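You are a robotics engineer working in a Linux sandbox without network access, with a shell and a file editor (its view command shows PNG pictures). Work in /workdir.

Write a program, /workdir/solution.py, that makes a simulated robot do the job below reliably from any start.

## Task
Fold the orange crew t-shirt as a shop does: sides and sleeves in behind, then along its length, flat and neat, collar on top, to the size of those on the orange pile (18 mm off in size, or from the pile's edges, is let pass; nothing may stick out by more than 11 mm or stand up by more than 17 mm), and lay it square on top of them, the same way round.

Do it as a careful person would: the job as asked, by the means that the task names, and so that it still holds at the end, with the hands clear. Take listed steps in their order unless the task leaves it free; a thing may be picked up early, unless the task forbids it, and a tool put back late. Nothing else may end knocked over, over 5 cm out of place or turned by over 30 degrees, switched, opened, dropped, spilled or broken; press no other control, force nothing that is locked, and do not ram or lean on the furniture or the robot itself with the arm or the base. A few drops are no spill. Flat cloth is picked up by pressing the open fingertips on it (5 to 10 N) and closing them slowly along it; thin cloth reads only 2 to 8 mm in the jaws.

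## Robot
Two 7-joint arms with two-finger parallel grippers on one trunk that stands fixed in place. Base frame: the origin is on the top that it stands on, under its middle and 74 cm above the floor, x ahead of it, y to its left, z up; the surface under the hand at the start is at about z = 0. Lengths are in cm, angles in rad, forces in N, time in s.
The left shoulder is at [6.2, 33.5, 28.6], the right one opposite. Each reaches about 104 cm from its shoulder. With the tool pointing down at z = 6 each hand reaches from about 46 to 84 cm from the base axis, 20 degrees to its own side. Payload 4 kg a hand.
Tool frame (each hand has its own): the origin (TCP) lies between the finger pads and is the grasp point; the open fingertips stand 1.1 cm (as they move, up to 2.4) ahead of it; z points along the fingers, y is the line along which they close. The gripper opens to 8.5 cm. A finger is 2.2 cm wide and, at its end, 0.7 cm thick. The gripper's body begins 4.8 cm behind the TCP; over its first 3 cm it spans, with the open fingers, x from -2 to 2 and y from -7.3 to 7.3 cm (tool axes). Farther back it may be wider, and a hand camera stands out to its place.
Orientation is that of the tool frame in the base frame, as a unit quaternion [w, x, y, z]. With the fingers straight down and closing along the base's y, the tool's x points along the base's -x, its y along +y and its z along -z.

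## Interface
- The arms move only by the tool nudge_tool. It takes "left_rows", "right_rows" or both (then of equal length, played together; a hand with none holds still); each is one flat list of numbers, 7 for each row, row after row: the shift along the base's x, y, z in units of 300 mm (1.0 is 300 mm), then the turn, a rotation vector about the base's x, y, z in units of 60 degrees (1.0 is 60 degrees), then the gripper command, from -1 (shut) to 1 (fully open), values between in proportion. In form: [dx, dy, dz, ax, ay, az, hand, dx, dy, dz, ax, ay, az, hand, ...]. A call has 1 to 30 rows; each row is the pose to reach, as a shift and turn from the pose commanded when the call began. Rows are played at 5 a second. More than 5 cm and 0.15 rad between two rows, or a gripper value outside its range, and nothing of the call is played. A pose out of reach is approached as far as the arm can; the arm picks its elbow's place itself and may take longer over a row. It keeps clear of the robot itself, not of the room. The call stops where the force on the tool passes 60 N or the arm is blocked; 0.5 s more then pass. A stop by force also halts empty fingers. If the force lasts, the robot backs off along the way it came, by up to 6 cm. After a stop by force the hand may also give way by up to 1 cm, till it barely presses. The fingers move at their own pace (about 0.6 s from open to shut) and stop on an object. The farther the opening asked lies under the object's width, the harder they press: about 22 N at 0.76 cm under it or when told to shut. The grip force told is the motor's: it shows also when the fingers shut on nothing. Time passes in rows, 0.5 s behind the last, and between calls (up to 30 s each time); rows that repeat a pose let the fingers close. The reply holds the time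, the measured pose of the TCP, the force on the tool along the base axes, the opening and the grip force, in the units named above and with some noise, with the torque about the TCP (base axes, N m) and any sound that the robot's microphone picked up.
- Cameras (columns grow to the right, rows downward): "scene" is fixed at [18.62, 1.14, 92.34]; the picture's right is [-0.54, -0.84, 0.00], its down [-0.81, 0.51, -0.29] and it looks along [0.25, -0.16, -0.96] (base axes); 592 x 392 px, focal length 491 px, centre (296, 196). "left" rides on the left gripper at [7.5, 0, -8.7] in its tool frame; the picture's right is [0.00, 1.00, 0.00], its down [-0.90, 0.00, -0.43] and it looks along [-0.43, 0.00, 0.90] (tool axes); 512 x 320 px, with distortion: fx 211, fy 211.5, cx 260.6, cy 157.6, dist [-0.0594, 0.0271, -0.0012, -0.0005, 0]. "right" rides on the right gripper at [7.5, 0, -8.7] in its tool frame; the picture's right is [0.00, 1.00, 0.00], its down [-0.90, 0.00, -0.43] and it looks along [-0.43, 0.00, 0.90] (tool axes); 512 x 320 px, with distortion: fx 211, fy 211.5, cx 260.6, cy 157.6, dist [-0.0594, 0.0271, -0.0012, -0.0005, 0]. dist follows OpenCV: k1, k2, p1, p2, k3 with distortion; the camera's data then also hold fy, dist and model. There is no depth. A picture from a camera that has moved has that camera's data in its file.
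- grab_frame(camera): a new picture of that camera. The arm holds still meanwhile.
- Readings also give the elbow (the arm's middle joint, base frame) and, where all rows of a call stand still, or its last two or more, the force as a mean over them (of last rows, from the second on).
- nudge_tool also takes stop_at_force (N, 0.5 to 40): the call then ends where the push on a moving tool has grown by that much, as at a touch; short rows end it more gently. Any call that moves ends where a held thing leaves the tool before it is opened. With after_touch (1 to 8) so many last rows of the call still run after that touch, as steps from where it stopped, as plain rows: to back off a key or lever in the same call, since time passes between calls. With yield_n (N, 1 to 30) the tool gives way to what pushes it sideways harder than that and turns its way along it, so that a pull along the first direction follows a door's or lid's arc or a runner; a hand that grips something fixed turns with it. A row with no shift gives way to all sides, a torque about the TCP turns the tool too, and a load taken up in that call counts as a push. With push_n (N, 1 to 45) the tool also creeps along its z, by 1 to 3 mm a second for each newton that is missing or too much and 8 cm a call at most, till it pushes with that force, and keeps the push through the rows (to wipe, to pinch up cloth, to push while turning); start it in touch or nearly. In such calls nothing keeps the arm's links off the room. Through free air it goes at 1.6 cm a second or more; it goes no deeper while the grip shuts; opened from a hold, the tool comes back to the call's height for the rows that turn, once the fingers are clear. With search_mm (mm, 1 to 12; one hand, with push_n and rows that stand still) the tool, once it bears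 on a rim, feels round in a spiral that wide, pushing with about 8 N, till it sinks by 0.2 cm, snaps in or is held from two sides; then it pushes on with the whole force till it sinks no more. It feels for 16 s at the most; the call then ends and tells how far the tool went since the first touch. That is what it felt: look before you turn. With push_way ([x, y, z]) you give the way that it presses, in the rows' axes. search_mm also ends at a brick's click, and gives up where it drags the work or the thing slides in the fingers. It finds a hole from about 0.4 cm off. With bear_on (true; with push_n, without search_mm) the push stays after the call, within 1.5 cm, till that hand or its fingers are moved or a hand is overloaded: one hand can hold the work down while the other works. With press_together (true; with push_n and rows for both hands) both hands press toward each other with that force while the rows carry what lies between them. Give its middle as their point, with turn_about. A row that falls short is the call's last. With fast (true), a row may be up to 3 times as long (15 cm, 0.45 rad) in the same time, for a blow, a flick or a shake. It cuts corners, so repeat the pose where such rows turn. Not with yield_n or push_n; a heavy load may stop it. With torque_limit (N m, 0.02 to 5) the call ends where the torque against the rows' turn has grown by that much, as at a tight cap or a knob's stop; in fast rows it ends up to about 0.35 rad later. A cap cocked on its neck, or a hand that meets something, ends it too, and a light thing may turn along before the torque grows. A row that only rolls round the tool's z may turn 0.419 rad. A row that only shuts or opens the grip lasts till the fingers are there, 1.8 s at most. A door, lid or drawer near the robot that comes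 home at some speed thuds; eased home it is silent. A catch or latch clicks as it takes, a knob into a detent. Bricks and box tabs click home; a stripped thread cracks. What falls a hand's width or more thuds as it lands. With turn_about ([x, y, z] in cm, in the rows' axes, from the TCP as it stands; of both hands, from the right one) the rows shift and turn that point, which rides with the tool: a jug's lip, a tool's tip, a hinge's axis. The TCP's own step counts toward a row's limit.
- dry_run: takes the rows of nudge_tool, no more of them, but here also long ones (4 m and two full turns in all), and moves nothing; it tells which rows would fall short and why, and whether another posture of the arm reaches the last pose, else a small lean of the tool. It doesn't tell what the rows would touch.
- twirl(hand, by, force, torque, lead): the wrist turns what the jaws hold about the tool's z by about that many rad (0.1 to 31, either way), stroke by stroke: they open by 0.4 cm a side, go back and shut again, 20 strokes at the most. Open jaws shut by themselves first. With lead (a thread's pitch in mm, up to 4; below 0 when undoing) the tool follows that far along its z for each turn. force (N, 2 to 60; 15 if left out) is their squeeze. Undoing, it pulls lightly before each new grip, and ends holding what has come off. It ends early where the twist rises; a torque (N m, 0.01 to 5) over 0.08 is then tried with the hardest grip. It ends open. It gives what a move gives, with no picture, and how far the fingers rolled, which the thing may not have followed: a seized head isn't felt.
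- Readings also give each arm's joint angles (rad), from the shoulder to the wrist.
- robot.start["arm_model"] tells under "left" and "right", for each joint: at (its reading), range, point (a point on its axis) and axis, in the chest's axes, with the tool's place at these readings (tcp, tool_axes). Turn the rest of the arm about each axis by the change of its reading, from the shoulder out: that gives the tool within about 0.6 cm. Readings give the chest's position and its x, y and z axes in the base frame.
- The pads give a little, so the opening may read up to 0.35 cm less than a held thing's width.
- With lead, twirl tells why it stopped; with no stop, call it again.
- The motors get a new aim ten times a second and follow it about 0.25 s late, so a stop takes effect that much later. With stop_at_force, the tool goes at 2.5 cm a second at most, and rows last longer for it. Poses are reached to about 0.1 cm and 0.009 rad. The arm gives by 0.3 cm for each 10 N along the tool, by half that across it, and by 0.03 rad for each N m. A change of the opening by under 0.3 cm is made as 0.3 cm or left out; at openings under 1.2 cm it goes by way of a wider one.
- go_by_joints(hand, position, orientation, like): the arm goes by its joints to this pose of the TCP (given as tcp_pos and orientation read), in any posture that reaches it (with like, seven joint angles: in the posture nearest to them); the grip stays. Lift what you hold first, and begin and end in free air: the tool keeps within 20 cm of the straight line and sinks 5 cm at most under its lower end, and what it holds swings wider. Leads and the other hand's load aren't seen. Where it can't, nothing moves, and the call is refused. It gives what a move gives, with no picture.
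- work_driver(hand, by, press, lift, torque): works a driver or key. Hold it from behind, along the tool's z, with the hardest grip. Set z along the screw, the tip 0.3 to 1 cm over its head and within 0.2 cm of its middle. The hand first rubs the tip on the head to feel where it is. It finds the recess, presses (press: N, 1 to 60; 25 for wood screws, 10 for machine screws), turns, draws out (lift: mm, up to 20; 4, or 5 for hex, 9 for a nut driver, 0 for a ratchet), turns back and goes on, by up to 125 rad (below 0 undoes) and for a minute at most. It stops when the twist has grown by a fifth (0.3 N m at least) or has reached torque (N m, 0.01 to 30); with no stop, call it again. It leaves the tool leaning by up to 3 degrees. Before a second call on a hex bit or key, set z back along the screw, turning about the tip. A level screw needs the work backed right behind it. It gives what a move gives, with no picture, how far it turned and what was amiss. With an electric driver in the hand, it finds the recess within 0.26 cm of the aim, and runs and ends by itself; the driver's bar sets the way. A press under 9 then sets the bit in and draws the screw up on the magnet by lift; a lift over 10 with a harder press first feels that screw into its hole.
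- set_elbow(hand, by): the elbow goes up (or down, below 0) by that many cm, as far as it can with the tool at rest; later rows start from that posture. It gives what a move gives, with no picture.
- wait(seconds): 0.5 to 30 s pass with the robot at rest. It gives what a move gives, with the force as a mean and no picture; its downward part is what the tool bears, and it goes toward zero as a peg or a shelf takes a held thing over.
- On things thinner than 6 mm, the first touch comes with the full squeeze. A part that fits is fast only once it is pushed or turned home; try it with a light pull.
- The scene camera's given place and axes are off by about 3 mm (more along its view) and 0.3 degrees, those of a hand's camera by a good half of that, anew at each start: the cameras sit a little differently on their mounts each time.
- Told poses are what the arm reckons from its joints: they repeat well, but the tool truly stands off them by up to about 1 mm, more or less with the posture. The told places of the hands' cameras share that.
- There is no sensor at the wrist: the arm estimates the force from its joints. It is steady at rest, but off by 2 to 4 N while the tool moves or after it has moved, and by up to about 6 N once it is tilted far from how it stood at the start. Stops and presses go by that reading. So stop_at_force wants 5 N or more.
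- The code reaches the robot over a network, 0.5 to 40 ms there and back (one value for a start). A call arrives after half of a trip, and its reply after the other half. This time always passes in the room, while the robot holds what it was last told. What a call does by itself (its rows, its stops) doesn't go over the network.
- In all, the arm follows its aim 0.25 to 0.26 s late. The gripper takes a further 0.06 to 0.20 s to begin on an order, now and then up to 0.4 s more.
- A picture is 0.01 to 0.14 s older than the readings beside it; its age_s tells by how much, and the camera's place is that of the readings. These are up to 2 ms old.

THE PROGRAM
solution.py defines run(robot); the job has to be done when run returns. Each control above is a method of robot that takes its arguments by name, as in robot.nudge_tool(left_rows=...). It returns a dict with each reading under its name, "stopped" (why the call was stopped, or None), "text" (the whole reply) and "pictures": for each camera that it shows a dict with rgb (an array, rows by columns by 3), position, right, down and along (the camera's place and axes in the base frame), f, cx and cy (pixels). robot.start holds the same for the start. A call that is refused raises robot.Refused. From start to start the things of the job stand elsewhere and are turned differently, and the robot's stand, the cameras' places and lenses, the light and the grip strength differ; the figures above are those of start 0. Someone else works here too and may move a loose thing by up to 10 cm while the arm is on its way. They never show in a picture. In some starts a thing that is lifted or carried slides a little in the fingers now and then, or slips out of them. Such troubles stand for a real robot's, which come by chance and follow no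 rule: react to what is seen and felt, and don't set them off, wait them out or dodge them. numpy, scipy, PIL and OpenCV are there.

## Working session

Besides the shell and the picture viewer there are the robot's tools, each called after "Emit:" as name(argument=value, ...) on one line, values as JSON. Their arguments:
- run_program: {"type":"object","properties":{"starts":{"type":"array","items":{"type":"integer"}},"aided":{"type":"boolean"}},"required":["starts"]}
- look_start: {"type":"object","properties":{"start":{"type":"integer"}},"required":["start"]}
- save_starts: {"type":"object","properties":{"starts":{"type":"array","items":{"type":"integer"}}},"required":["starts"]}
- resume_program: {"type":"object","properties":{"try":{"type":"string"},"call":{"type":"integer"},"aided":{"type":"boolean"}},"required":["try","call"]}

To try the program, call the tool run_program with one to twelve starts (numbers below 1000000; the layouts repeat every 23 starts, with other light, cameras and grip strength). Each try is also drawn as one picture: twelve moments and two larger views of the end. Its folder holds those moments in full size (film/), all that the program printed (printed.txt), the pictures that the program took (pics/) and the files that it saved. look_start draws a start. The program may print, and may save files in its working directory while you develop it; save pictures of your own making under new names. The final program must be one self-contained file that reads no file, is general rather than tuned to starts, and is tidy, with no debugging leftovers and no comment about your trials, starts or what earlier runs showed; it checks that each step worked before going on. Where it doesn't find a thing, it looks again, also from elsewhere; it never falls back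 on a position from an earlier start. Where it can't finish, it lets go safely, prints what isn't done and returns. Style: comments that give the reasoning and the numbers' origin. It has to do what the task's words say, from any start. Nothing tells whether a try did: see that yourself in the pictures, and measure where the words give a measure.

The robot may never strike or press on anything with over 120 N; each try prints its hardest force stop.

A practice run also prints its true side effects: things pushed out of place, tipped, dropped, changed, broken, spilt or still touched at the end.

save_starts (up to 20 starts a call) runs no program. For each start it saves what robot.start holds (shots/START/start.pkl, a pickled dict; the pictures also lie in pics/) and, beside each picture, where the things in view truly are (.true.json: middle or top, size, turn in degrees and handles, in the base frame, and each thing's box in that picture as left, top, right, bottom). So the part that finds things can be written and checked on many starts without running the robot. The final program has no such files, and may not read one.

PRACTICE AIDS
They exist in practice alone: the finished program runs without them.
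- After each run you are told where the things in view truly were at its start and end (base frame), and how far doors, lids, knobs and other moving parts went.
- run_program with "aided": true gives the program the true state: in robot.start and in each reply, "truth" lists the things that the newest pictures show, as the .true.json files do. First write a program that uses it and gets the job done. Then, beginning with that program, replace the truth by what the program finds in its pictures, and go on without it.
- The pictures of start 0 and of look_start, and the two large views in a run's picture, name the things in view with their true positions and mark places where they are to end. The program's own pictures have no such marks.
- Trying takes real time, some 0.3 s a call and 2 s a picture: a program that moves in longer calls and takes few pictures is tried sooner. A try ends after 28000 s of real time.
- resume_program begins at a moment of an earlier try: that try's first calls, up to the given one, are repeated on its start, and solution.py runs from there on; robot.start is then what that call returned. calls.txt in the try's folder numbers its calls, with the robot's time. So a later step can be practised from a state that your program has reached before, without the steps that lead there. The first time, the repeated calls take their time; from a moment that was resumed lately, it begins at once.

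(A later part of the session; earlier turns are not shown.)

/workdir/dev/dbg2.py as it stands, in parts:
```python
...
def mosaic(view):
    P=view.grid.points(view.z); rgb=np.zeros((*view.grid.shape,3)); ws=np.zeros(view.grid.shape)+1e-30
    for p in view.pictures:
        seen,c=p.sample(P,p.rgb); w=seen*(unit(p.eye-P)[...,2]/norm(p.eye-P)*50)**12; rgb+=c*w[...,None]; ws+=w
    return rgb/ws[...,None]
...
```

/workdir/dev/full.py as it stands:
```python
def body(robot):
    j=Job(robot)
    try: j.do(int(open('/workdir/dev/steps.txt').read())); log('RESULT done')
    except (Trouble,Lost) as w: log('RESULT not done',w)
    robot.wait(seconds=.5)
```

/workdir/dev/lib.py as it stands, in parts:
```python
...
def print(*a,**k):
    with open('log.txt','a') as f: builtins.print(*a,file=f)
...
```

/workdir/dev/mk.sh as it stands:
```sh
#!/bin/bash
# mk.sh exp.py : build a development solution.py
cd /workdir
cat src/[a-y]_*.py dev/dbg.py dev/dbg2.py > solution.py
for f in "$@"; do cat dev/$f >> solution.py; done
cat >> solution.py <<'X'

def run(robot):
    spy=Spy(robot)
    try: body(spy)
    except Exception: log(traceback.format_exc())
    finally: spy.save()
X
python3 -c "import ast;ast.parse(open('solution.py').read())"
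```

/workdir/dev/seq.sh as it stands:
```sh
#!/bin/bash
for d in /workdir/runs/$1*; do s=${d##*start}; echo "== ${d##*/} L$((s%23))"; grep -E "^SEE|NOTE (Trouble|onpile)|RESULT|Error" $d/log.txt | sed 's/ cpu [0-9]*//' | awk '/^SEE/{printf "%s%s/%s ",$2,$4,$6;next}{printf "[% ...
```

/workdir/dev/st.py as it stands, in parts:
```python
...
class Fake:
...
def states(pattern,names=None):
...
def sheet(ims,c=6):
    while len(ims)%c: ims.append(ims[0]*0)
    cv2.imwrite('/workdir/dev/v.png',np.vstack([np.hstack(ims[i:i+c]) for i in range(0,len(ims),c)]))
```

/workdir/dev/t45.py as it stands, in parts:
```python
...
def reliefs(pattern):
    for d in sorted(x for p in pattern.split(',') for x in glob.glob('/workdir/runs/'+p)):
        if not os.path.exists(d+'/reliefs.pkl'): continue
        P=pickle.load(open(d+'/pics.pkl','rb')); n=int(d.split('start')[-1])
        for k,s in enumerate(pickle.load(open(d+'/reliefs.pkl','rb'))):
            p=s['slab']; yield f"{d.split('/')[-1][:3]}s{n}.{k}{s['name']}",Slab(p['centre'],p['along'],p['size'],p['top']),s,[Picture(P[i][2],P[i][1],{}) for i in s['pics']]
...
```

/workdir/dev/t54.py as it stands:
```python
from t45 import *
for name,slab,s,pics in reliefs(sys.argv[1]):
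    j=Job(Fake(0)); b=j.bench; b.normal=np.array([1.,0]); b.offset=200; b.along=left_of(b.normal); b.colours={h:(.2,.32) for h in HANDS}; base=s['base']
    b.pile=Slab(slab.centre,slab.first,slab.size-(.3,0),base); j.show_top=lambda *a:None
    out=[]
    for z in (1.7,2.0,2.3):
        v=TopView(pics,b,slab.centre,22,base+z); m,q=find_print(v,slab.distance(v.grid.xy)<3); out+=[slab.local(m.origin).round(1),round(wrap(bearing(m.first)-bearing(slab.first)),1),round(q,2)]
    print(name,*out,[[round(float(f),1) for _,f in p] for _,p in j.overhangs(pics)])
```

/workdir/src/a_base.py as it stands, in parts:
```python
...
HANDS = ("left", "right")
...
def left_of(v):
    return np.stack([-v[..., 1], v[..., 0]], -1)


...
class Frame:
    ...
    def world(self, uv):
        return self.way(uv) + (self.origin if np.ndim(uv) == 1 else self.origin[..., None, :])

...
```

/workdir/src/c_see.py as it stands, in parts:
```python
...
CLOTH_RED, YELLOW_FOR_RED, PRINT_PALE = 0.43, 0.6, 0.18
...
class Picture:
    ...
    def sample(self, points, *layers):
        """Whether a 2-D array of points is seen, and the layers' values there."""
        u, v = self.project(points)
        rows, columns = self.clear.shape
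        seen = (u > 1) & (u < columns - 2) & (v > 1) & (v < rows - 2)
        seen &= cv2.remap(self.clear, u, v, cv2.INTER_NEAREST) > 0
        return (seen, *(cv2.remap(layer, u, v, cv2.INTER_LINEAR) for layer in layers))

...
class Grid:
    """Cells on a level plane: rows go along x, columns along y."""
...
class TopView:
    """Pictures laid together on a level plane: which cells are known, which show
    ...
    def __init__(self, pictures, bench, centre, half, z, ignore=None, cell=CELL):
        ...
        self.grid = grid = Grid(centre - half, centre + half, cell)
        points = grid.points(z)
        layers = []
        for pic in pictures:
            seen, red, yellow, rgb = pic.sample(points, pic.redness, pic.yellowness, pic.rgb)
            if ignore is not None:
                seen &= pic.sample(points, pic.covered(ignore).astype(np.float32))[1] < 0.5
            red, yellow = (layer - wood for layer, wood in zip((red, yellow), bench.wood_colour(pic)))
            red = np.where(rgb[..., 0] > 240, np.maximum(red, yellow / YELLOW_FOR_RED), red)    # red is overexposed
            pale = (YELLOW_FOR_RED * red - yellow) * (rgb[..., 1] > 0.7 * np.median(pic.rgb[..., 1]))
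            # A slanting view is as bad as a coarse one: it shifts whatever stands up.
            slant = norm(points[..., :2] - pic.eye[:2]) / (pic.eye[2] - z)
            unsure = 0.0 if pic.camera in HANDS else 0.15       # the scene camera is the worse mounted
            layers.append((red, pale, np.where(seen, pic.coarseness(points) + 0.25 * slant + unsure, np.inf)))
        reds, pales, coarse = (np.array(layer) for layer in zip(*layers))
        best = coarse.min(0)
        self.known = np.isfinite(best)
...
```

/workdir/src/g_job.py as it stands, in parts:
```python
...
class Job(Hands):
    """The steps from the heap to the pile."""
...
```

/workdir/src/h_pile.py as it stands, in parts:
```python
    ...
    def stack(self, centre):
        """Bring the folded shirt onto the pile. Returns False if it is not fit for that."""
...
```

```bash
cd /workdir/dev; export OMP_NUM_THREADS=1; cat > t55.py <<'EOF'
from t45 import *
ims=[]
for name,slab,s,pics in reliefs('095*588'):
    j=Job(Fake(0)); b=j.bench; b.normal=np.array([1.,0]); b.offset=200; b.along=left_of(b.normal); b.colours={h:(.2,.32) for h in HANDS}; base=s['base']
    v=TopView(pics,b,slab.centre,22,base+2); print(name,b.colours)
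    ims+=[cv2.resize(x.astype('u1'),(260,260)) for x in (mosaic(v)[...,::-1],np.stack([v.cloth*120,v.print*255,v.print*255],-1),pics[1].rgb[...,::-1])]
sheet(ims,6)
EOF
python3 t55.py
```

```text
095s588.0table {'left': (0.2, 0.32), 'right': (0.2, 0.32)}
095s588.1pile {'left': (0.2, 0.32), 'right': (0.2, 0.32)}
095s588.2pile {'left': (0.2, 0.32), 'right': (0.2, 0.32)}
095s588.3pile {'left': (0.2, 0.32), 'right': (0.2, 0.32)}
095s588.4pile {'left': (0.2, 0.32), 'right': (0.2, 0.32)}
```

View /workdir/dev/v.png

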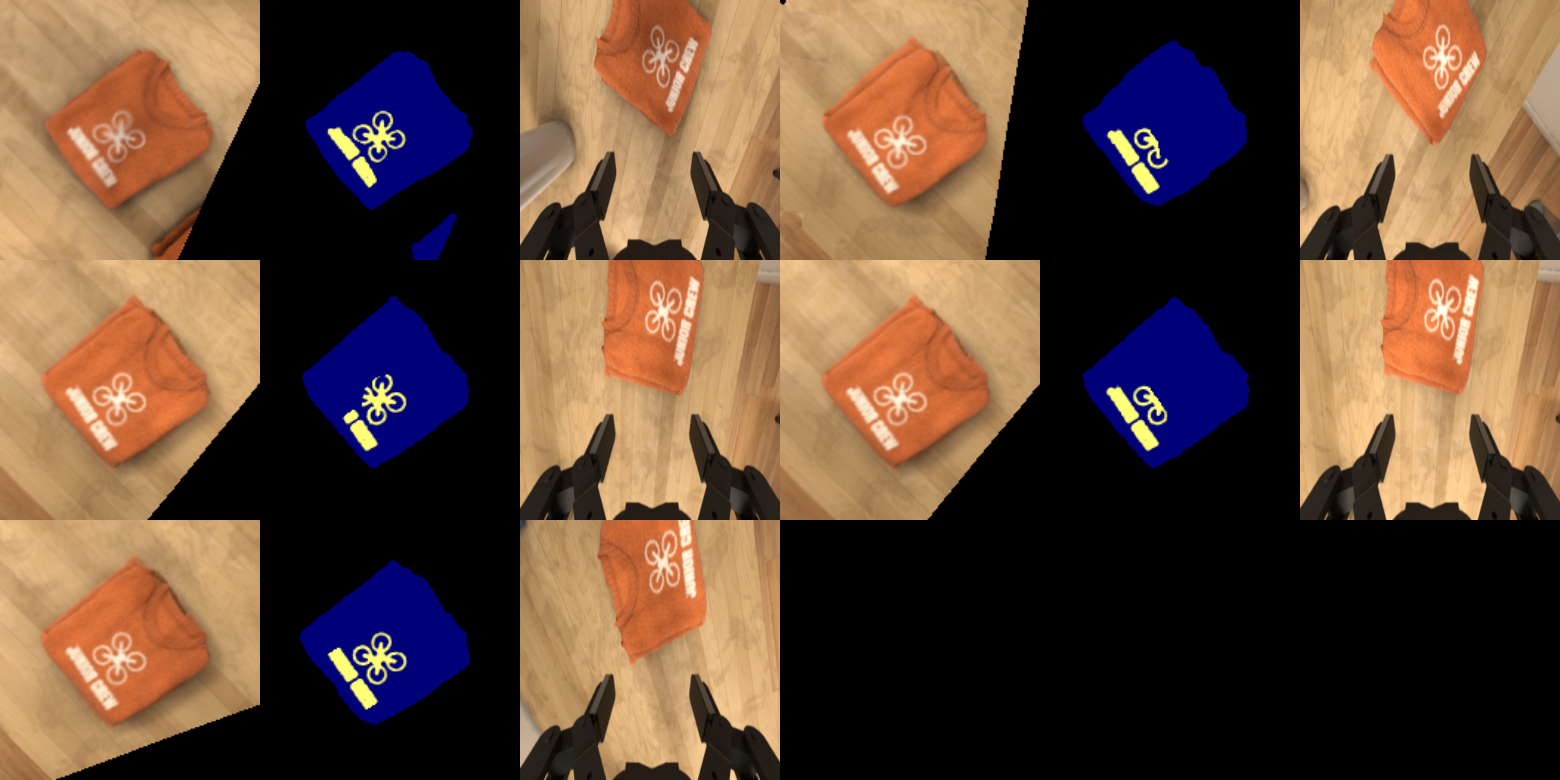

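```bash
cd /workdir/dev; export OMP_NUM_THREADS=1; cat > t56.py <<'EOF'
from t45 import *
for name,slab,s,pics in reliefs('095*588'):
    uv=Grid((7,-5),(9,5),.25).xy; P=np.concatenate([slab.world(uv.reshape(-1,2)).reshape(*uv.shape),np.full((*uv.shape[:2],1),s['base']+2)],-1); o=[]
    for p in pics:
        seen,r,y,c=p.sample(P,p.redness,p.yellowness,p.rgb); w=r<np.percentile(r,20); o.append((np.median(c[w],0).astype(int).tolist(),round(float(np.median(r[w])),2),round(float(np.median(y[w])),2)))
    print(name,o[:3])
S=pickle.load(open('/workdir/runs/095_start588/states.pkl','rb')); print(S[-1]['colours'])
EOF
python3 t56.py
```

```text
095s588.0table [([255, 242, 221], 0.06, 0.09), ([231, 206, 184], 0.12, 0.11), ([255, 235, 211], 0.08, 0.11)]
095s588.1pile [([248, 225, 197], 0.1, 0.13), ([255, 230, 199], 0.11, 0.14), ([255, 245, 217], 0.04, 0.12)]
095s588.2pile [([255, 244, 217], 0.05, 0.11), ([255, 231, 202], 0.1, 0.14), ([255, 254, 226], 0.01, 0.11)]
095s588.3pile [([255, 254, 230], 0.0, 0.1), ([255, 249, 218], 0.03, 0.14), ([255, 239, 212], 0.07, 0.12)]
095s588.4pile [([255, 253, 227], 0.0, 0.09), ([255, 246, 219], 0.03, 0.11), ([255, 242, 211], 0.05, 0.13)]
{'scene': (np.float32(0.19955608), np.float32(0.33968285)), 'right': (np.float32(0.21535951), np.float32(0.3342185)), 'left': (np.float32(0.22061655), np.float32(0.35766026))}
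```

```bash
cd /workdir; export OMP_NUM_THREADS=1; python3 - <<'EOF'
import sys; sys.path.insert(0,'dev'); from ed import *
sub(C,"np.maximum(red, yellow / YELLOW_FOR_RED), red)    # red is overexposed","np.maximum(red, yellow.clip(0) / YELLOW_FOR_RED), red)    # red is overexposed")
EOF
(cd dev; python3 t54.py '095*,096*,097*' | cut -c1-100); echo 24 > dev/steps.txt; dev/mk.sh full.py; cd dev; (timeout 500 python3 sim.py 0,9 'NOTE pile,SEE,Trouble,RESULT,humps,onpile,Error,packet' 2>&1 | cut -c1-200)
```

```text
095s588.0table [-0.5 -0.4] 1.2 0.92 [-0.5 -0.3] 1.0 0.93 [-0.5 -0.4] 1.0 0.93 [[0.4, -0.0, 0.2], [0.
095s588.1pile [0.1 0.7] -1.5 0.93 [0.1 0.7] -1.7 0.93 [0.1 0.7] -1.9 0.93 [[-0.0, -0.0, -0.0], [1.9,
095s588.2pile [-0.   0.2] -2.2 0.94 [0.  0.2] -2.0 0.94 [0.  0.2] -1.8 0.94 [[-0.0, -0.0, -0.0], [2.
095s588.3pile [-0.1  0.3] -1.8 0.94 [-0.1  0.3] -1.6 0.94 [-0.1  0.3] -1.5 0.94 [[0.0, -0.0, -0.0], 
095s588.4pile [-0.1  0.1] -0.9 0.94 [-0.1  0.1] -1.0 0.94 [-0.1  0.1] -1.2 0.94 [[-0.0, -0.0, -0.0],
095s589.0table [-0.5  0.5] 1.1 0.92 [-0.5  0.5] 1.1 0.92 [-0.5  0.5] 1.1 0.92 [[0.4, 0.0, 0.0], [0.2
095s589.1pile [-0.9  0.5] -6.5 0.93 [-0.9  0.5] -6.4 0.93 [-0.9  0.4] -6.3 0.93 [[-0.0, 0.5, 0.6], [
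095s589.2pile [-0.8  0.1] -5.6 0.93 [-0.8  0.1] -5.7 0.93 [-0.8  0.1] -5.9 0.93 [[-0.0, 0.2, 0.7], [
095s589.3pile [-0.6 -0.2] -5.2 0.94 [-0.6 -0.2] -5.4 0.94 [-0.6 -0.2] -5.7 0.93 [[-0.0, -0.0, 0.3], 
095s589.4pile [-0.1  0.1] -6.4 0.94 [-0.1  0.1] -6.1 0.94 [-0.2  0. ] -5.8 0.94 [[-0.0, -0.0, 0.0], 
095s593.0table [-0.8  0.1] 3.1 0.93 [-0.8  0.1] 3.4 0.93 [-0.8  0. ] 3.8 0.93 [[0.5, 0.0, 0.2], [-0.
095s593.1pile [-0.7  1. ] 2.3 0.93 [-0.7  1. ] 2.6 0.93 [-0.8  0.9] 2.9 0.93 [[-0.0, -0.0, 0.2], [1.
095s593.2pile [-0.9  0.7] 2.7 0.93 [-0.9  0.6] 3.1 0.93 [-0.9  0.6] 3.5 0.93 [[0.4, 0.0, 0.2], [1.1,
095s593.3pile [-0.9  0.4] 3.2 0.93 [-0.9  0.4] 3.1 0.93 [-0.9  0.3] 3.0 0.93 [[0.2, 0.0, 0.2], [1.1,
096s588.0pile [-0.1  0.1] -1.5 0.94 [-0.1  0.1] -1.3 0.94 [-0.1  0.1] -1.2 0.94 [[0.1, -0.0, -0.0], 
097s588.0pile [-0.1  0.1] -0.9 0.94 [-0.1  0.1] -1.1 0.94 [-0.1  0.1] -1.3 0.94 [[-0.0, -0.0, -0.0],
097s588.1pile [-0.1  0.4] -1.5 0.93 [-0.1  0.4] -1.4 0.93 [-0.1  0.4] -1.2 0.93 [[-0.0, -0.0, -0.0],
== 0 165s
NOTE pile [31.6, 28.5] 22.99 [23.9, 21.7] 4.1 1.0858655 cpu 2
SEE heap area 279 print 0 unseen 0.0 centre [42.4 -1.8]
SEE lane area 587 print 0 unseen 0.0 centre [42.6 -7.8]
SEE diag area 1186 print 0 unseen 0.0 centre [ 43.1 -18.5]
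SEE side area 1239 print 0 unseen 0.0 centre [ 35.7 -14.1]
SEE side area 1240 print 73 unseen 0.0 centre [ 37.6 -17.8]
SEE strip area 936 print 73 unseen 0.0 centre [ 37.9 -11.4]
SEE tucked area 515 print 77 unseen 0.0 centre [ 43.8 -44.6]
SEE packet area 494 print 76 unseen 0.0 centre [ 43.7 -44.5]
NOTE packet [43.7, -44.5] -80 [24.0, 21.0] -0.2 0.93 [-0.0, 0.0] -0.1 0.98 cpu 109
SEE packet area 494 print 76 unseen 0.0 centre [43.  2.]
NOTE packet [43.0, 2.0] -28 [24.0, 21.0] -0.1 0.93 [-0.0, 0.0] -0.1 0.98 cpu 110
NOTE pile [31.6, 28.5] 22.94 [23.9, 21.7] 4.1 1.0989965 cpu 110
SEE packet area 494 print 76 unseen 0.0 centre [42.5  2.7]
NOTE packet [42.5, 2.7] 23 [24.0, 21.0] -0.2 0.93 [-0.0, 0.0] -0.0 0.98 cpu 112
NOTE humps 1.25 [([8.0, 3.0], 7.1)] 8.8 over [[-0.0, -0.0, -0.0], [-0.0, -0.0, -0.0], [0.1, 0.0, 0.0], [-0.0, -0.0, -0.0]] cpu 116
NOTE onpile [-0.3, -7.1, -0.9, -10.8] over [-0.0, -0.0, 0.1, -0.0] print [0.0, 0.0] 0.0 0.2 0.93 1.25 cpu 116
SEE lane area 584 print 0 unseen 0.0 centre [ 37.3 -13.1]
SEE diag area 1076 print 0 unseen 0.0 centre [ 43.9 -11.6]
SEE side area 1239 print 73 unseen 0.0 centre [ 39.9 -26.1]
SEE strip area 922 print 73 unseen 0.0 centre [ 31.9 -32.4]
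SEE tucked area 519 print 73 unseen 0.0 centre [44.8  3. ]
SEE packet area 494 print 76 unseen 0.0 centre [44.7  3. ]
NOTE packet [44.7, 3.0] 70 [24.0, 21.0] -0.2 0.93 [0.0, -0.0] 0.0 0.98 cpu 123
NOTE pile [31.6, 28.5] 22.93 [23.9, 21.7] 4.1 1.0981979 cpu 124
SEE packet area 493 print 76 unseen 0.0 centre [42.5  2.7]
NOTE packet [42.5, 2.7] 23 [24.0, 21.0] -0.2 0.93 [-0.0, 0.0] 0.0 0.98 cpu 125
NOTE humps 1.25 [([8.0, 3.0], 7.1)] 8.8 over [[-0.0, -0.0, -0.0], [-0.0, -0.0, -0.0], [0.1, -0.0, -0.0], [-0.0, -0.0, -0.0]] cpu 129
NOTE onpile [-0.3, -7.1, -0.9, -10.8] over [-0.0, -0.0, 0.1, -0.0] print [0.0, -0.0] 0.0 0.3 0.93 1.25 cpu 129
SEE lane area 584 print 0 unseen 0.0 centre [ 37.3 -13.1]
SEE diag area 1183 print 0 unseen 0.0 centre [ 34.4 -30.3]
SEE side area 1239 print 73 unseen 0.0 centre [ 36.1 -29.9]
SEE strip area 928 print 73 unseen 0.0 centre [ 36.5 -18.8]
SEE strip area 925 print 73 unseen 0.0 centre [ 32. -12.]
SEE tucked area 516 print 77 unseen 0.0 centre [ 38.6 -49.1]
SEE packet area 494 print 76 unseen 0.0 centre [ 38.5 -49.1]
NOTE packet [38.5, -49.1] -80 [24.0, 21.0] -0.1 0.93 [-0.0, -0.0] -0.2 0.98 cpu 142
SEE packet area 494 print 76 unseen 0.0 centre [43.  2.]
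NOTE packet [43.0, 2.0] -28 [24.0, 21.0] -0.1 0.93 [-0.0, 0.0] -0.1 0.98 cpu 143
NOTE pile [31.6, 28.5] 22.91 [23.9, 21.7] 4.1 1.0982177 cpu 143
SEE packet area 494 print 76 unseen 0.0 centre [42.5  2.7]
NOTE packet [42.5, 2.7] 23 [24.0, 21.0] -0.2 0.93 [-0.0, 0.0] -0.0 0.98 cpu 145
NOTE humps 1.25 [([8.0, 3.0], 7.1)] 8.8 over [[-0.0, -0.0, -0.0], [-0.0, -0.0, -0.0], [0.1, -0.0, -0.0], [-0.0, -0.0, -0.0]] cpu 149
NOTE onpile [-0.3, -7.1, -0.9, -10.8] over [-0.0, -0.0, 0.1, -0.0] print [0.0, 0.0] 0.0 0.2 0.93 1.25 cpu 149
SEE lane area 588 print 0 unseen 0.0 centre [ 29.4 -17.8]
SEE diag area 1186 print 0 unseen 0.0 centre [ 43.2 -21.5]
SEE side area 1236 print 73 unseen 0.0 centre [38.5 -8.2]
SEE strip area 922 print 73 unseen 0.0 centre [ 31.9 -32.4]
SEE tucked area 519 print 73 unseen 0.0 centre [44.8  3. ]
SEE packet area 494 print 76 unseen 0.0 centre [44.7  3. ]
NOTE packet [44.7, 3.0] 70 [24.0, 21.0] -0.2 0.93 [0.0, -0.0] 0.0 0.98 cpu 157
NOTE pile [31.6, 28.5] 22.94 [23.9, 21.7] 4.1 1.0983224 cpu 158
SEE packet area 494 print 76 unseen 0.0 centre [42.5  2.7]
NOTE packet [42.5, 2.7] 23 [24.0, 21.0] -0.2 0.93 [-0.0, 0.0] 0.0 0.98 cpu 159
NOTE humps 1.25 [([8.0, 3.0], 7.1)] 8.8 over [[0.0, -0.0, -0.0], [-0.0, -0.0, -0.0], [0.1, -0.0, -0.0], [-0.0, -0.0, -0.0]] cpu 163
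NOTE onpile [-0.3, -7.1, -0.9, -10.8] over [0.0, -0.0, 0.1, -0.0] print [0.0, 0.0] 0.0 0.2 0.93 1.25 cpu 163
RESULT not done the shirt lies on the pile, but not neatly enough
== 9 115s
NOTE pile [51.9, 40.8] -71.1 [23.9, 21.7] 4.1 1.1096596 cpu 2
SEE heap area 280 print 0 unseen 0.0 centre [36.4 14.2]
SEE lane area 583 print 0 unseen 0.0 centre [28.7 15.1]
SEE diag area 1182 print 0 unseen 0.0 centre [36.8 12.5]
SEE side area 1127 print 0 unseen 0.0 centre [35.2 13. ]
SEE side area 1195 print 73 unseen 0.0 centre [28.  33.5]
SEE strip area 934 print 73 unseen 0.0 centre [28.1 29.4]
SEE strip area 923 print 73 unseen 0.0 centre [24.   0.1]
SEE tucked area 515 print 77 unseen 0.0 centre [28.8 27.2]
SEE packet area 491 print 76 unseen 0.0 centre [28.7 27.2]
NOTE packet [28.8, 27.2] 80 [24.0, 21.0] -0.1 0.93 [-0.0, 0.0] -0.1 0.98 cpu 108
NOTE pile [51.9, 40.8] -71.02 [23.9, 21.7] 4.1 1.0844755 cpu 108
SEE packet area 493 print 76 unseen 0.5 centre [28. 14.]
NOTE packet [28.0, 14.0] 2 [24.0, 21.0] -0.1 0.93 [-0.0, -0.0] -0.1 0.98 cpu 109
SEE packet area 493 print 76 unseen 0.0 centre [25.3 31.9]
NOTE packet [25.3, 31.9] -76 [24.0, 21.0] -0.1 0.93 [-0.0, 0.0] 0.1 0.98 cpu 110
NOTE humps 0.0 [] 8.8 over [[0.0, 0.0, 0.0], [-0.0, -0.0, -0.0], [0.0, 0.0, 0.0], [-0.0, -0.0, -0.0]] cpu 114
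NOTE onpile [-0.3, -0.0, -0.9, -0.0] over [0.0, -0.0, 0.0, -0.0] print [0.0, 0.0] 0.0 -0.1 0.93 0.0 cpu 114
RESULT done
```

```bash
cd /workdir; cp -r src old/src_098
```

```text
(no output)
```

Emit:
run_program(starts=[598,600,602,603,605,607,608,609,610,614,617,619], aided=true)

```text
start 598: the program ran to its end; ended at 534 s after 284 calls; force stops 0; side effects: none; picture: runs/098_start598/film.png
truly, at the start (base frame, cm): orange crew t-shirt middle [42.4, -1.8, 3.0], its own corners (two of the hem, then the upper outer ends) [[50.2, -3.7, 0.2], [43.5, 1.1, 0.5], [43.5, 6.8, 0.1], [48.0, -10.6, 0.1]], the middle of its top edge [32.5, 0.6, 0.9], 18% lying open; folded orange t-shirt middle [31.6, 28.5, 3.1], turned 113.0 degrees; folded orange t-shirt middle [30.8, 27.5, 1.0], turned 111.0 degrees
truly, at the end (base frame, cm): orange crew t-shirt middle [31.9, 29.1, 5.2], its own corners (two of the hem, then the upper outer ends) [[21.8, 21.6, 4.1], [22.3, 31.2, 4.3], [27.7, 26.0, 5.0], [26.9, 30.3, 6.1]], the middle of its top edge [21.3, 24.4, 4.4], 28% lying open; folded orange t-shirt middle [31.6, 28.6, 3.1], turned 113.0 degrees; folded orange t-shirt middle [30.8, 27.5, 1.0], turned 111.0 degrees

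start 600: the program ran to its end; ended at 497 s after 258 calls; force stops 0; side effects: none; picture: runs/098_start600/film.png
truly, at the start (base frame, cm): orange crew t-shirt middle [51.8, 32.3, 3.0], its own corners (two of the hem, then the upper outer ends) [[55.1, 25.0, 0.2], [54.7, 33.3, 0.5], [59.2, 36.8, 0.1], [48.4, 22.4, 0.1]], the middle of its top edge [47.4, 41.5, 0.9], 18% lying open; folded orange t-shirt middle [68.1, 52.4, 3.1], turned 36.0 degrees; folded orange t-shirt middle [67.7, 53.4, 1.0], turned 33.0 degrees
truly, at the end (base frame, cm): orange crew t-shirt middle [68.7, 52.1, 5.3], its own corners (two of the hem, then the upper outer ends) [[56.3, 58.3, 5.0], [64.4, 62.7, 4.5], [62.8, 53.6, 5.0], [68.7, 56.7, 5.5]], the middle of its top edge [63.3, 62.0, 5.6], 27% lying open; folded orange t-shirt middle [68.3, 52.6, 3.1], turned 36.0 degrees; folded orange t-shirt middle [67.7, 53.4, 1.0], turned 33.0 degrees

start 602: the program ran to its end; ended at 996 s after 470 calls; force stops 0; side effects: none; picture: runs/098_start602/film.png
truly, at the start (base frame, cm): orange crew t-shirt middle [19.6, -3.7, 3.0], its own corners (two of the hem, then the upper outer ends) [[24.4, -10.1, 0.2], [22.2, -2.1, 0.5], [25.8, 2.3, 0.1], [18.4, -14.1, 0.1]], the middle of its top edge [13.3, 4.3, 0.9], 18% lying open; folded orange t-shirt middle [46.7, 35.0, 3.1], turned 63.0 degrees; folded orange t-shirt middle [45.1, 34.7, 1.0], turned 61.0 degrees
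truly, at the end (base frame, cm): orange crew t-shirt middle [46.4, 33.4, 5.3], its own corners (two of the hem, then the upper outer ends) [[35.0, 36.1, 4.4], [42.3, 43.4, 4.3], [40.0, 32.1, 6.6], [44.3, 38.5, 5.0]], the middle of its top edge [35.3, 38.3, 4.4], 26% lying open; folded orange t-shirt middle [46.7, 35.0, 3.1], turned 63.0 degrees; folded orange t-shirt middle [45.1, 34.7, 1.0], turned 61.0 degrees; parts bin middle [31.1, 72.8, 6.3], turned 47.0 degrees

start 603: the program ran to its end; ended at 1085 s after 591 calls; force stops 0; side effects: none; picture: runs/098_start603/film.png
truly, at the start (base frame, cm): orange crew t-shirt middle [55.5, 28.2, 3.0], its own corners (two of the hem, then the upper outer ends) [[56.4, 20.2, 0.2], [58.6, 28.2, 0.5], [63.9, 30.2, 0.1], [49.2, 19.8, 0.1]], the middle of its top edge [54.2, 38.3, 0.9], 18% lying open; folded orange t-shirt middle [74.5, 50.3, 3.1], turned 56.0 degrees; folded orange t-shirt middle [72.8, 50.1, 1.0], turned 54.0 degrees
truly, at the end (base frame, cm): orange crew t-shirt middle [75.0, 50.8, 5.3], its own corners (two of the hem, then the upper outer ends) [[62.1, 54.5, 5.7], [68.0, 60.5, 5.1], [69.7, 53.5, 4.7], [73.4, 55.0, 5.3]], the middle of its top edge [67.3, 58.5, 5.2], 28% lying open; folded orange t-shirt middle [74.5, 50.2, 3.1], turned 57.0 degrees; folded orange t-shirt middle [72.8, 50.1, 1.0], turned 54.0 degrees

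start 605: the program ran to its end; ended at 1098 s after 608 calls; force stops 0; side effects: none; picture: runs/098_start605/film.png
truly, at the start (base frame, cm): orange crew t-shirt middle [42.5, 20.8, 3.0], its own corners (two of the hem, then the upper outer ends) [[44.7, 13.1, 0.2], [45.6, 21.3, 0.5], [50.5, 24.1, 0.1], [37.6, 11.5, 0.1]], the middle of its top edge [39.6, 30.6, 0.9], 18% lying open; folded orange t-shirt middle [70.7, 48.5, 3.1], turned 50.0 degrees; folded orange t-shirt middle [69.3, 48.8, 1.0], turned 47.0 degrees
truly, at the end (base frame, cm): orange crew t-shirt middle [72.5, 48.7, 5.2], its own corners (two of the hem, then the upper outer ends) [[58.8, 53.4, 4.0], [68.8, 60.0, 4.3], [68.8, 49.7, 4.7], [72.2, 55.3, 5.8]], the middle of its top edge [63.8, 56.5, 5.0], 27% lying open; folded orange t-shirt middle [70.4, 48.3, 3.1], turned 50.0 degrees

start 607: the program ran to its end; ended at 975 s after 480 calls; force stops 0; side effects: none; picture: runs/098_start607/film.png
truly, at the start (base frame, cm): orange crew t-shirt middle [35.7, 13.9, 3.0], its own corners (two of the hem, then the upper outer ends) [[38.8, 6.4, 0.2], [38.7, 14.7, 0.5], [43.3, 18.0, 0.1], [31.9, 4.1, 0.1]], the middle of its top edge [31.7, 23.2, 0.9], 18% lying open; folded orange t-shirt middle [51.9, 40.8, 3.1], turned 19.0 degrees; folded orange t-shirt middle [50.9, 41.2, 1.0], turned 16.0 degrees
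truly, at the end (base frame, cm): orange crew t-shirt middle [25.8, 26.0, 1.8], its own corners (two of the hem, then the upper outer ends) [[23.9, 3.1, 0.2], [21.1, 12.7, 0.2], [23.3, 45.0, 0.5], [32.3, 33.5, 0.1]], the middle of its top edge [25.2, 38.2, 0.5], 38% lying open

start 608: the program ran to its end; ended at 745 s after 390 calls; force stops 0; side effects: none; picture: runs/098_start608/film.png
truly, at the start (base frame, cm): orange crew t-shirt middle [38.3, 12.0, 3.0], its own corners (two of the hem, then the upper outer ends) [[43.2, 5.6, 0.2], [40.9, 13.6, 0.5], [44.5, 18.0, 0.1], [37.2, 1.5, 0.1]], the middle of its top edge [32.0, 20.0, 0.9], 18% lying open; folded orange t-shirt middle [69.5, 47.1, 3.1], turned 78.0 degrees; folded orange t-shirt middle [68.5, 46.8, 1.0], turned 75.0 degrees
truly, at the end (base frame, cm): orange crew t-shirt middle [69.4, 45.9, 5.2], its own corners (two of the hem, then the upper outer ends) [[55.4, 41.3, 5.0], [59.5, 50.3, 5.5], [63.5, 43.1, 4.9], [68.1, 48.1, 5.6]], the middle of its top edge [59.1, 50.2, 5.7], 27% lying open; folded orange t-shirt middle [69.5, 47.1, 3.1], turned 78.0 degrees; parts bin middle [52.3, 87.0, 6.3], turned 47.0 degrees

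start 609: the program ran to its end; ended at 1214 s after 624 calls; force stops 0; side effects: none; picture: runs/098_start609/film.png
truly, at the start (base frame, cm): orange crew t-shirt middle [40.6, 15.5, 3.0], its own corners (two of the hem, then the upper outer ends) [[42.6, 7.7, 0.2], [43.7, 15.9, 0.5], [48.7, 18.6, 0.1], [35.5, 6.3, 0.1]], the middle of its top edge [38.0, 25.3, 0.9], 18% lying open; folded orange t-shirt middle [53.1, 46.0, 3.1], turned 62.0 degrees; folded orange t-shirt middle [51.4, 45.8, 1.0], turned 59.0 degrees
truly, at the end (base frame, cm): orange crew t-shirt middle [26.3, 38.1, 0.8], its own corners (two of the hem, then the upper outer ends) [[38.5, 16.9, 0.2], [45.2, 19.4, 0.2], [16.2, 43.1, 0.1], [19.6, 49.3, 0.5]], the middle of its top edge [13.9, 56.0, 0.2], 51% lying open; folded orange t-shirt middle [51.5, 45.8, 1.0], turned 59.0 degrees; folded orange t-shirt middle [53.1, 46.1, 3.1], turned 62.0 degrees

start 610: the program ran to its end; ended at 1227 s after 616 calls; force stops 0; side effects: none; picture: runs/098_start610/film.png
truly, at the start (base frame, cm): orange crew t-shirt middle [48.2, 19.3, 3.0], its own corners (two of the hem, then the upper outer ends) [[54.7, 14.5, 0.2], [50.3, 21.5, 0.5], [52.4, 26.8, 0.1], [50.1, 9.0, 0.1]], the middle of its top edge [39.9, 25.2, 0.9], 18% lying open; folded orange t-shirt middle [72.0, 53.8, 3.1], turned 33.0 degrees; folded orange t-shirt middle [71.5, 54.7, 1.0], turned 30.0 degrees
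truly, at the end (base frame, cm): orange crew t-shirt middle [35.9, 16.2, 1.2], its own corners (two of the hem, then the upper outer ends) [[41.6, 1.3, 0.1], [42.3, -11.1, 0.2], [44.8, 27.0, 0.6], [31.8, 26.7, 0.1]], the middle of its top edge [35.1, 35.0, 0.2], 44% lying open

start 614: the program ran to its end; ended at 638 s after 309 calls; force stops 0; side effects: none; picture: runs/098_start614/film.png
truly, at the start (base frame, cm): orange crew t-shirt middle [46.8, 30.3, 3.0], its own corners (two of the hem, then the upper outer ends) [[50.9, 23.4, 0.2], [49.6, 31.6, 0.5], [53.7, 35.6, 0.1], [44.5, 20.1, 0.1]], the middle of its top edge [41.5, 39.0, 0.9], 18% lying open; folded orange t-shirt middle [67.7, 53.9, 3.1], turned 53.0 degrees; folded orange t-shirt middle [66.1, 54.0, 1.0], turned 50.0 degrees
truly, at the end (base frame, cm): orange crew t-shirt middle [68.3, 53.8, 5.3], its own corners (two of the hem, then the upper outer ends) [[57.9, 60.3, 4.2], [65.3, 67.2, 4.8], [63.9, 54.6, 5.0], [66.9, 58.1, 5.0]], the middle of its top edge [59.4, 61.3, 5.0], 27% lying open; folded orange t-shirt middle [66.1, 54.0, 1.0], turned 50.0 degrees

start 617: the program ran to its end; ended at 1187 s after 599 calls; force stops 0; side effects: none; picture: runs/098_start617/film.png
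truly, at the start (base frame, cm): orange crew t-shirt middle [31.9, 2.6, 3.0], its own corners (two of the hem, then the upper outer ends) [[39.2, -0.8, 0.2], [33.5, 5.3, 0.5], [34.6, 10.8, 0.1], [35.7, -7.1, 0.1]], the middle of its top edge [22.6, 6.8, 0.9], 18% lying open; folded orange t-shirt middle [34.4, 38.7, 3.1], turned 67.0 degrees; folded orange t-shirt middle [33.4, 38.4, 1.0], turned 65.0 degrees
truly, at the end (base frame, cm): orange crew t-shirt middle [37.7, -12.0, 1.3], its own corners (two of the hem, then the upper outer ends) [[48.9, 10.9, 0.6], [40.3, -20.7, 2.3], [45.4, -33.7, 0.7], [36.6, -15.5, 1.4]], the middle of its top edge [26.5, -24.1, 0.2], 35% lying open; folded orange t-shirt middle [34.4, 38.8, 3.1], turned 67.0 degrees; folded orange t-shirt middle [33.4, 38.4, 1.0], turned 65.0 degrees

start 619: the program ran to its end; ended at 1017 s after 438 calls; force stops 0; side effects: none; picture: runs/098_start619/film.png
truly, at the start (base frame, cm): orange crew t-shirt middle [27.4, -0.4, 3.0], its own corners (two of the hem, then the upper outer ends) [[29.8, -8.1, 0.2], [30.4, 0.2, 0.5], [35.3, 3.2, 0.1], [22.8, -9.8, 0.1]], the middle of its top edge [24.2, 9.3, 0.9], 18% lying open; folded orange t-shirt middle [43.6, 28.3, 3.1], turned 19.0 degrees; folded orange t-shirt middle [42.5, 28.6, 1.0], turned 16.0 degrees
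truly, at the end (base frame, cm): orange crew t-shirt middle [41.6, 7.6, 1.4], its own corners (two of the hem, then the upper outer ends) [[65.8, 24.9, 0.4], [35.5, 17.2, 2.3], [33.1, -19.3, 0.1], [32.9, 27.6, 3.7]], the middle of its top edge [24.0, 4.2, 0.2], 57% lying open; folded orange t-shirt middle [43.7, 28.4, 3.1], turned 18.0 degrees; folded orange t-shirt middle [42.5, 28.7, 1.0], turned 16.0 degrees
```

```bash
cd /workdir; dev/seq.sh 098; grep -H "^END" runs/098*/log.txt
```

```text
== 098_start598 L0
heap292/0 lane572/0 lane631/0 diag1197/63 side1190/61 strip878/61 tucked462/84 packet468/77 packet472/54 packet476/53 [onpile [-0.7, -0.0, -0.8, 1.5] over [-0.0, 0.4, -0.0, 1.5] print [-0.2, -0.2] 0.3 0.6 0.93 1.25] [T done] 
== 098_start600 L2
heap296/0 lane689/0 lane549/0 diag1226/57 side1389/56 strip885/51 reopen1214/55 strip890/57 tucked465/44 packet471/58 packet468/58 [onpile [-0.6, 0.3, -0.6, 0.5] over [-0.0, 0.3, -0.0, 0.5] print [-0.4, 2.5] 0.4 -1.5 0.94 0.0] [T done] 
== 098_start602 L4
heap294/1 lane660/0 lane577/0 lane540/0 diag1326/0 lane644/0 lane658/0 diag1181/52 side1123/52 strip867/56 strip858/54 tucked416/59 packet416/54 badpacket422/58 lane473/0 lane533/0 diag871/27 side1007/42 side1183/56 strip884/55 strip881/55 tucked444/58 packet447/55 packet463/56 [onpile [-0.2, 1.5, -1.0, -1.1] over [0.2, 1.5, -0.0, -0.0] print [-0.3, -1.3] -0.1 2.4 0.94 1.35] [T done] 
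== 098_start603 L5
heap298/3 lane673/0 lane945/0 diag1302/62 side1476/62 strip894/64 tucked446/56 packet441/63 packet447/61 packet451/58 [onpile [-1.6, -0.9, -0.0, 1.4] over [-0.0, -0.0, 0.3, 1.4] print [0.2, 2.0] 1.1 6.7 0.93 1.25] lane610/0 lane719/33 lane635/0 lane810/22 lane659/16 lane774/0 diag753/0 side1333/0 side1467/57 strip896/62 tucked480/62 packet475/57 packet473/57 packet472/57 [onpile [0.7, -0.0, -0.9, 1.3] over [0.7, -0.0, -0.0, 1.3] print [-0.6, 1.8] 0.1 -4.6 0.93 0.0] [T done] 
== 098_start605 L7
heap298/3 lane596/0 lane774/0 diag1109/45 side1327/57 strip902/59 strip921/55 tucked483/57 packet486/56 packet483/55 packet486/55 [onpile [-0.9, 0.4, -0.1, 0.9] over [-0.0, 0.4, 0.3, 0.9] print [-0.3, 2.6] 0.7 3.4 0.93 1.95] lane545/0 lane618/0 diag1177/0 side1178/58 strip882/59 tucked450/55 packet456/54 packet454/54 packet452/54 [onpile [-0.9, -0.2, 0.1, 1.7] over [-0.0, 0.2, 0.4, 1.7] print [0.8, 1.5] 0.9 -5.4 0.93 1.35] [T done] 
== 098_start607 L9
heap298/1 lane528/0 lane618/0 diag1161/0 side1045/58 side993/67 side957/53 side1082/2 lane721/19 lane793/42 lane810/26 diag886/0 side1028/58 strip920/64 reopen1017/56 side1067/62 strip923/62 reopen1087/55 lane782/47 diag867/0 side988/49 side804/34 side994/0 side1055/5 [T not done the shirt would not come out neat enough] 
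== 098_start608 L10
heap298/1 lane682/0 lane600/0 lane638/0 lane615/0 lane504/2 lane534/0 diag1261/54 side1376/56 strip898/55 reopen1217/58 strip896/56 tucked473/51 packet478/50 packet485/51 packet485/51 [onpile [-0.0, 1.4, -0.8, -0.1] over [0.4, 1.4, -0.0, -0.0] print [-1.0, 0.5] -0.0 -3.2 0.94 1.25] [T done] 
== 098_start609 L11
heap298/3 lane673/0 lane634/7 lane745/0 diag1057/0 side1029/53 lane683/20 diag996/55 lane811/0 diag625/0 [Trouble stopped in row 15 (right hand): the held thing left the tool; the commanded pose is now the measured o] unknown995/0 side1096/56 strip905/60 strip894/60 tucked459/57 packet469/54 packet467/54 packet468/54 [onpile [-0.8, 2.5, -0.1, -1.5] over [-0.0, 2.5, 0.2, -0.0] print [0.9, -2.1] 0.7 0.6 0.94 0.0] lane278/0 lane451/0 lane467/3 lane717/0 lane498/0 lane636/0 diag913/0 side1084/58 side1193/52 [T not done the shirt would not come out neat enough] 
== 098_start610 L12
heap299/0 lane647/0 lane822/0 side1351/55 strip900/56 strip970/58 tucked473/51 packet474/51 packet474/54 [onpile [-0.0, 14.7, -1.6, 0.2] over [-0.0, 14.7, -0.0, 0.4] print [-0.3, -0.9] -0.5 -0.5 0.91 1.85] lane546/0 lane559/0 lane692/20 lane650/5 diag1078/54 side1357/56 strip855/60 tucked475/57 packet465/53 packet464/52 packet464/52 [onpile [0.6, -1.1, -0.9, 1.8] over [0.6, -0.0, -0.0, 1.8] print [-1.9, 2.0] 0.0 -3.2 0.94 0.0] lane635/0 lane680/0 diag1201/24 side1206/30 side1004/0 side1068/36 side1198/31 lane465/31 lane597/10 [T not done the shirt would not come out neat enough] 
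== 098_start614 L16
heap299/3 lane708/0 lane1054/0 side1213/54 strip904/61 tucked488/64 packet475/66 badpacket490/64 lane458/53 lane646/0 diag1252/61 side1255/66 strip914/65 strip908/64 tucked482/56 packet473/54 packet471/57 packet471/58 [onpile [0.9, 0.4, -1.1, 0.8] over [0.9, 0.4, -0.0, 0.8] print [0.5, -0.6] 0.0 -5.5 0.93 1.25] [T done] 
== 098_start617 L19
heap298/2 lane692/0 lane659/0 lane742/0 diag1257/57 lane529/0 diag1208/0 side1031/0 side1165/58 strip910/59 tucked502/62 packet497/59 badpacket502/61 lane444/20 lane578/18 lane693/15 diag1199/28 side1384/58 strip892/58 tucked484/58 packet479/57 packet475/55 [onpile [-0.7, -2.1, 0.4, 3.3] over [-0.0, -0.0, 0.4, 3.3] print [0.1, 4.2] 0.5 2.1 0.94 0.0] lane446/2 lane609/0 lane642/30 lane765/0 diag1245/0 lane529/0 [T not done the shirt would not come out neat enough] 
== 098_start619 L21
heap297/2 lane611/0 [Trouble the pose was not reached] unknown601/0 [Trouble the pose was not reached] unknown606/0 lane806/4 diag809/0 side989/52 strip954/52 strip745/51 reopen838/43 lane743/1 diag1051/24 side1129/59 side891/51 side619/31 side642/25 [Trouble the pose was not reached] unknown646/25 lane651/4 lane658/3 diag843/0 side571/0 lane595/4 lane640/32 lane632/0 [T not done the shirt would not come out neat enough] 
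runs/098_start598/log.txt:END real 3080 sim 534.3
runs/098_start600/log.txt:END real 2963 sim 497.1
runs/098_start602/log.txt:END real 4747 sim 996.0
runs/098_start603/log.txt:END real 5197 sim 1085.3
runs/098_start605/log.txt:END real 5080 sim 1098.0
runs/098_start607/log.txt:END real 4790 sim 975.3
runs/098_start608/log.txt:END real 4058 sim 745.0
runs/098_start609/log.txt:END real 5413 sim 1214.0
runs/098_start610/log.txt:END real 5513 sim 1226.7
runs/098_start614/log.txt:END real 3429 sim 638.4
runs/098_start617/log.txt:END real 5534 sim 1187.0
runs/098_start619/log.txt:END real 4521 sim 1017.5
```

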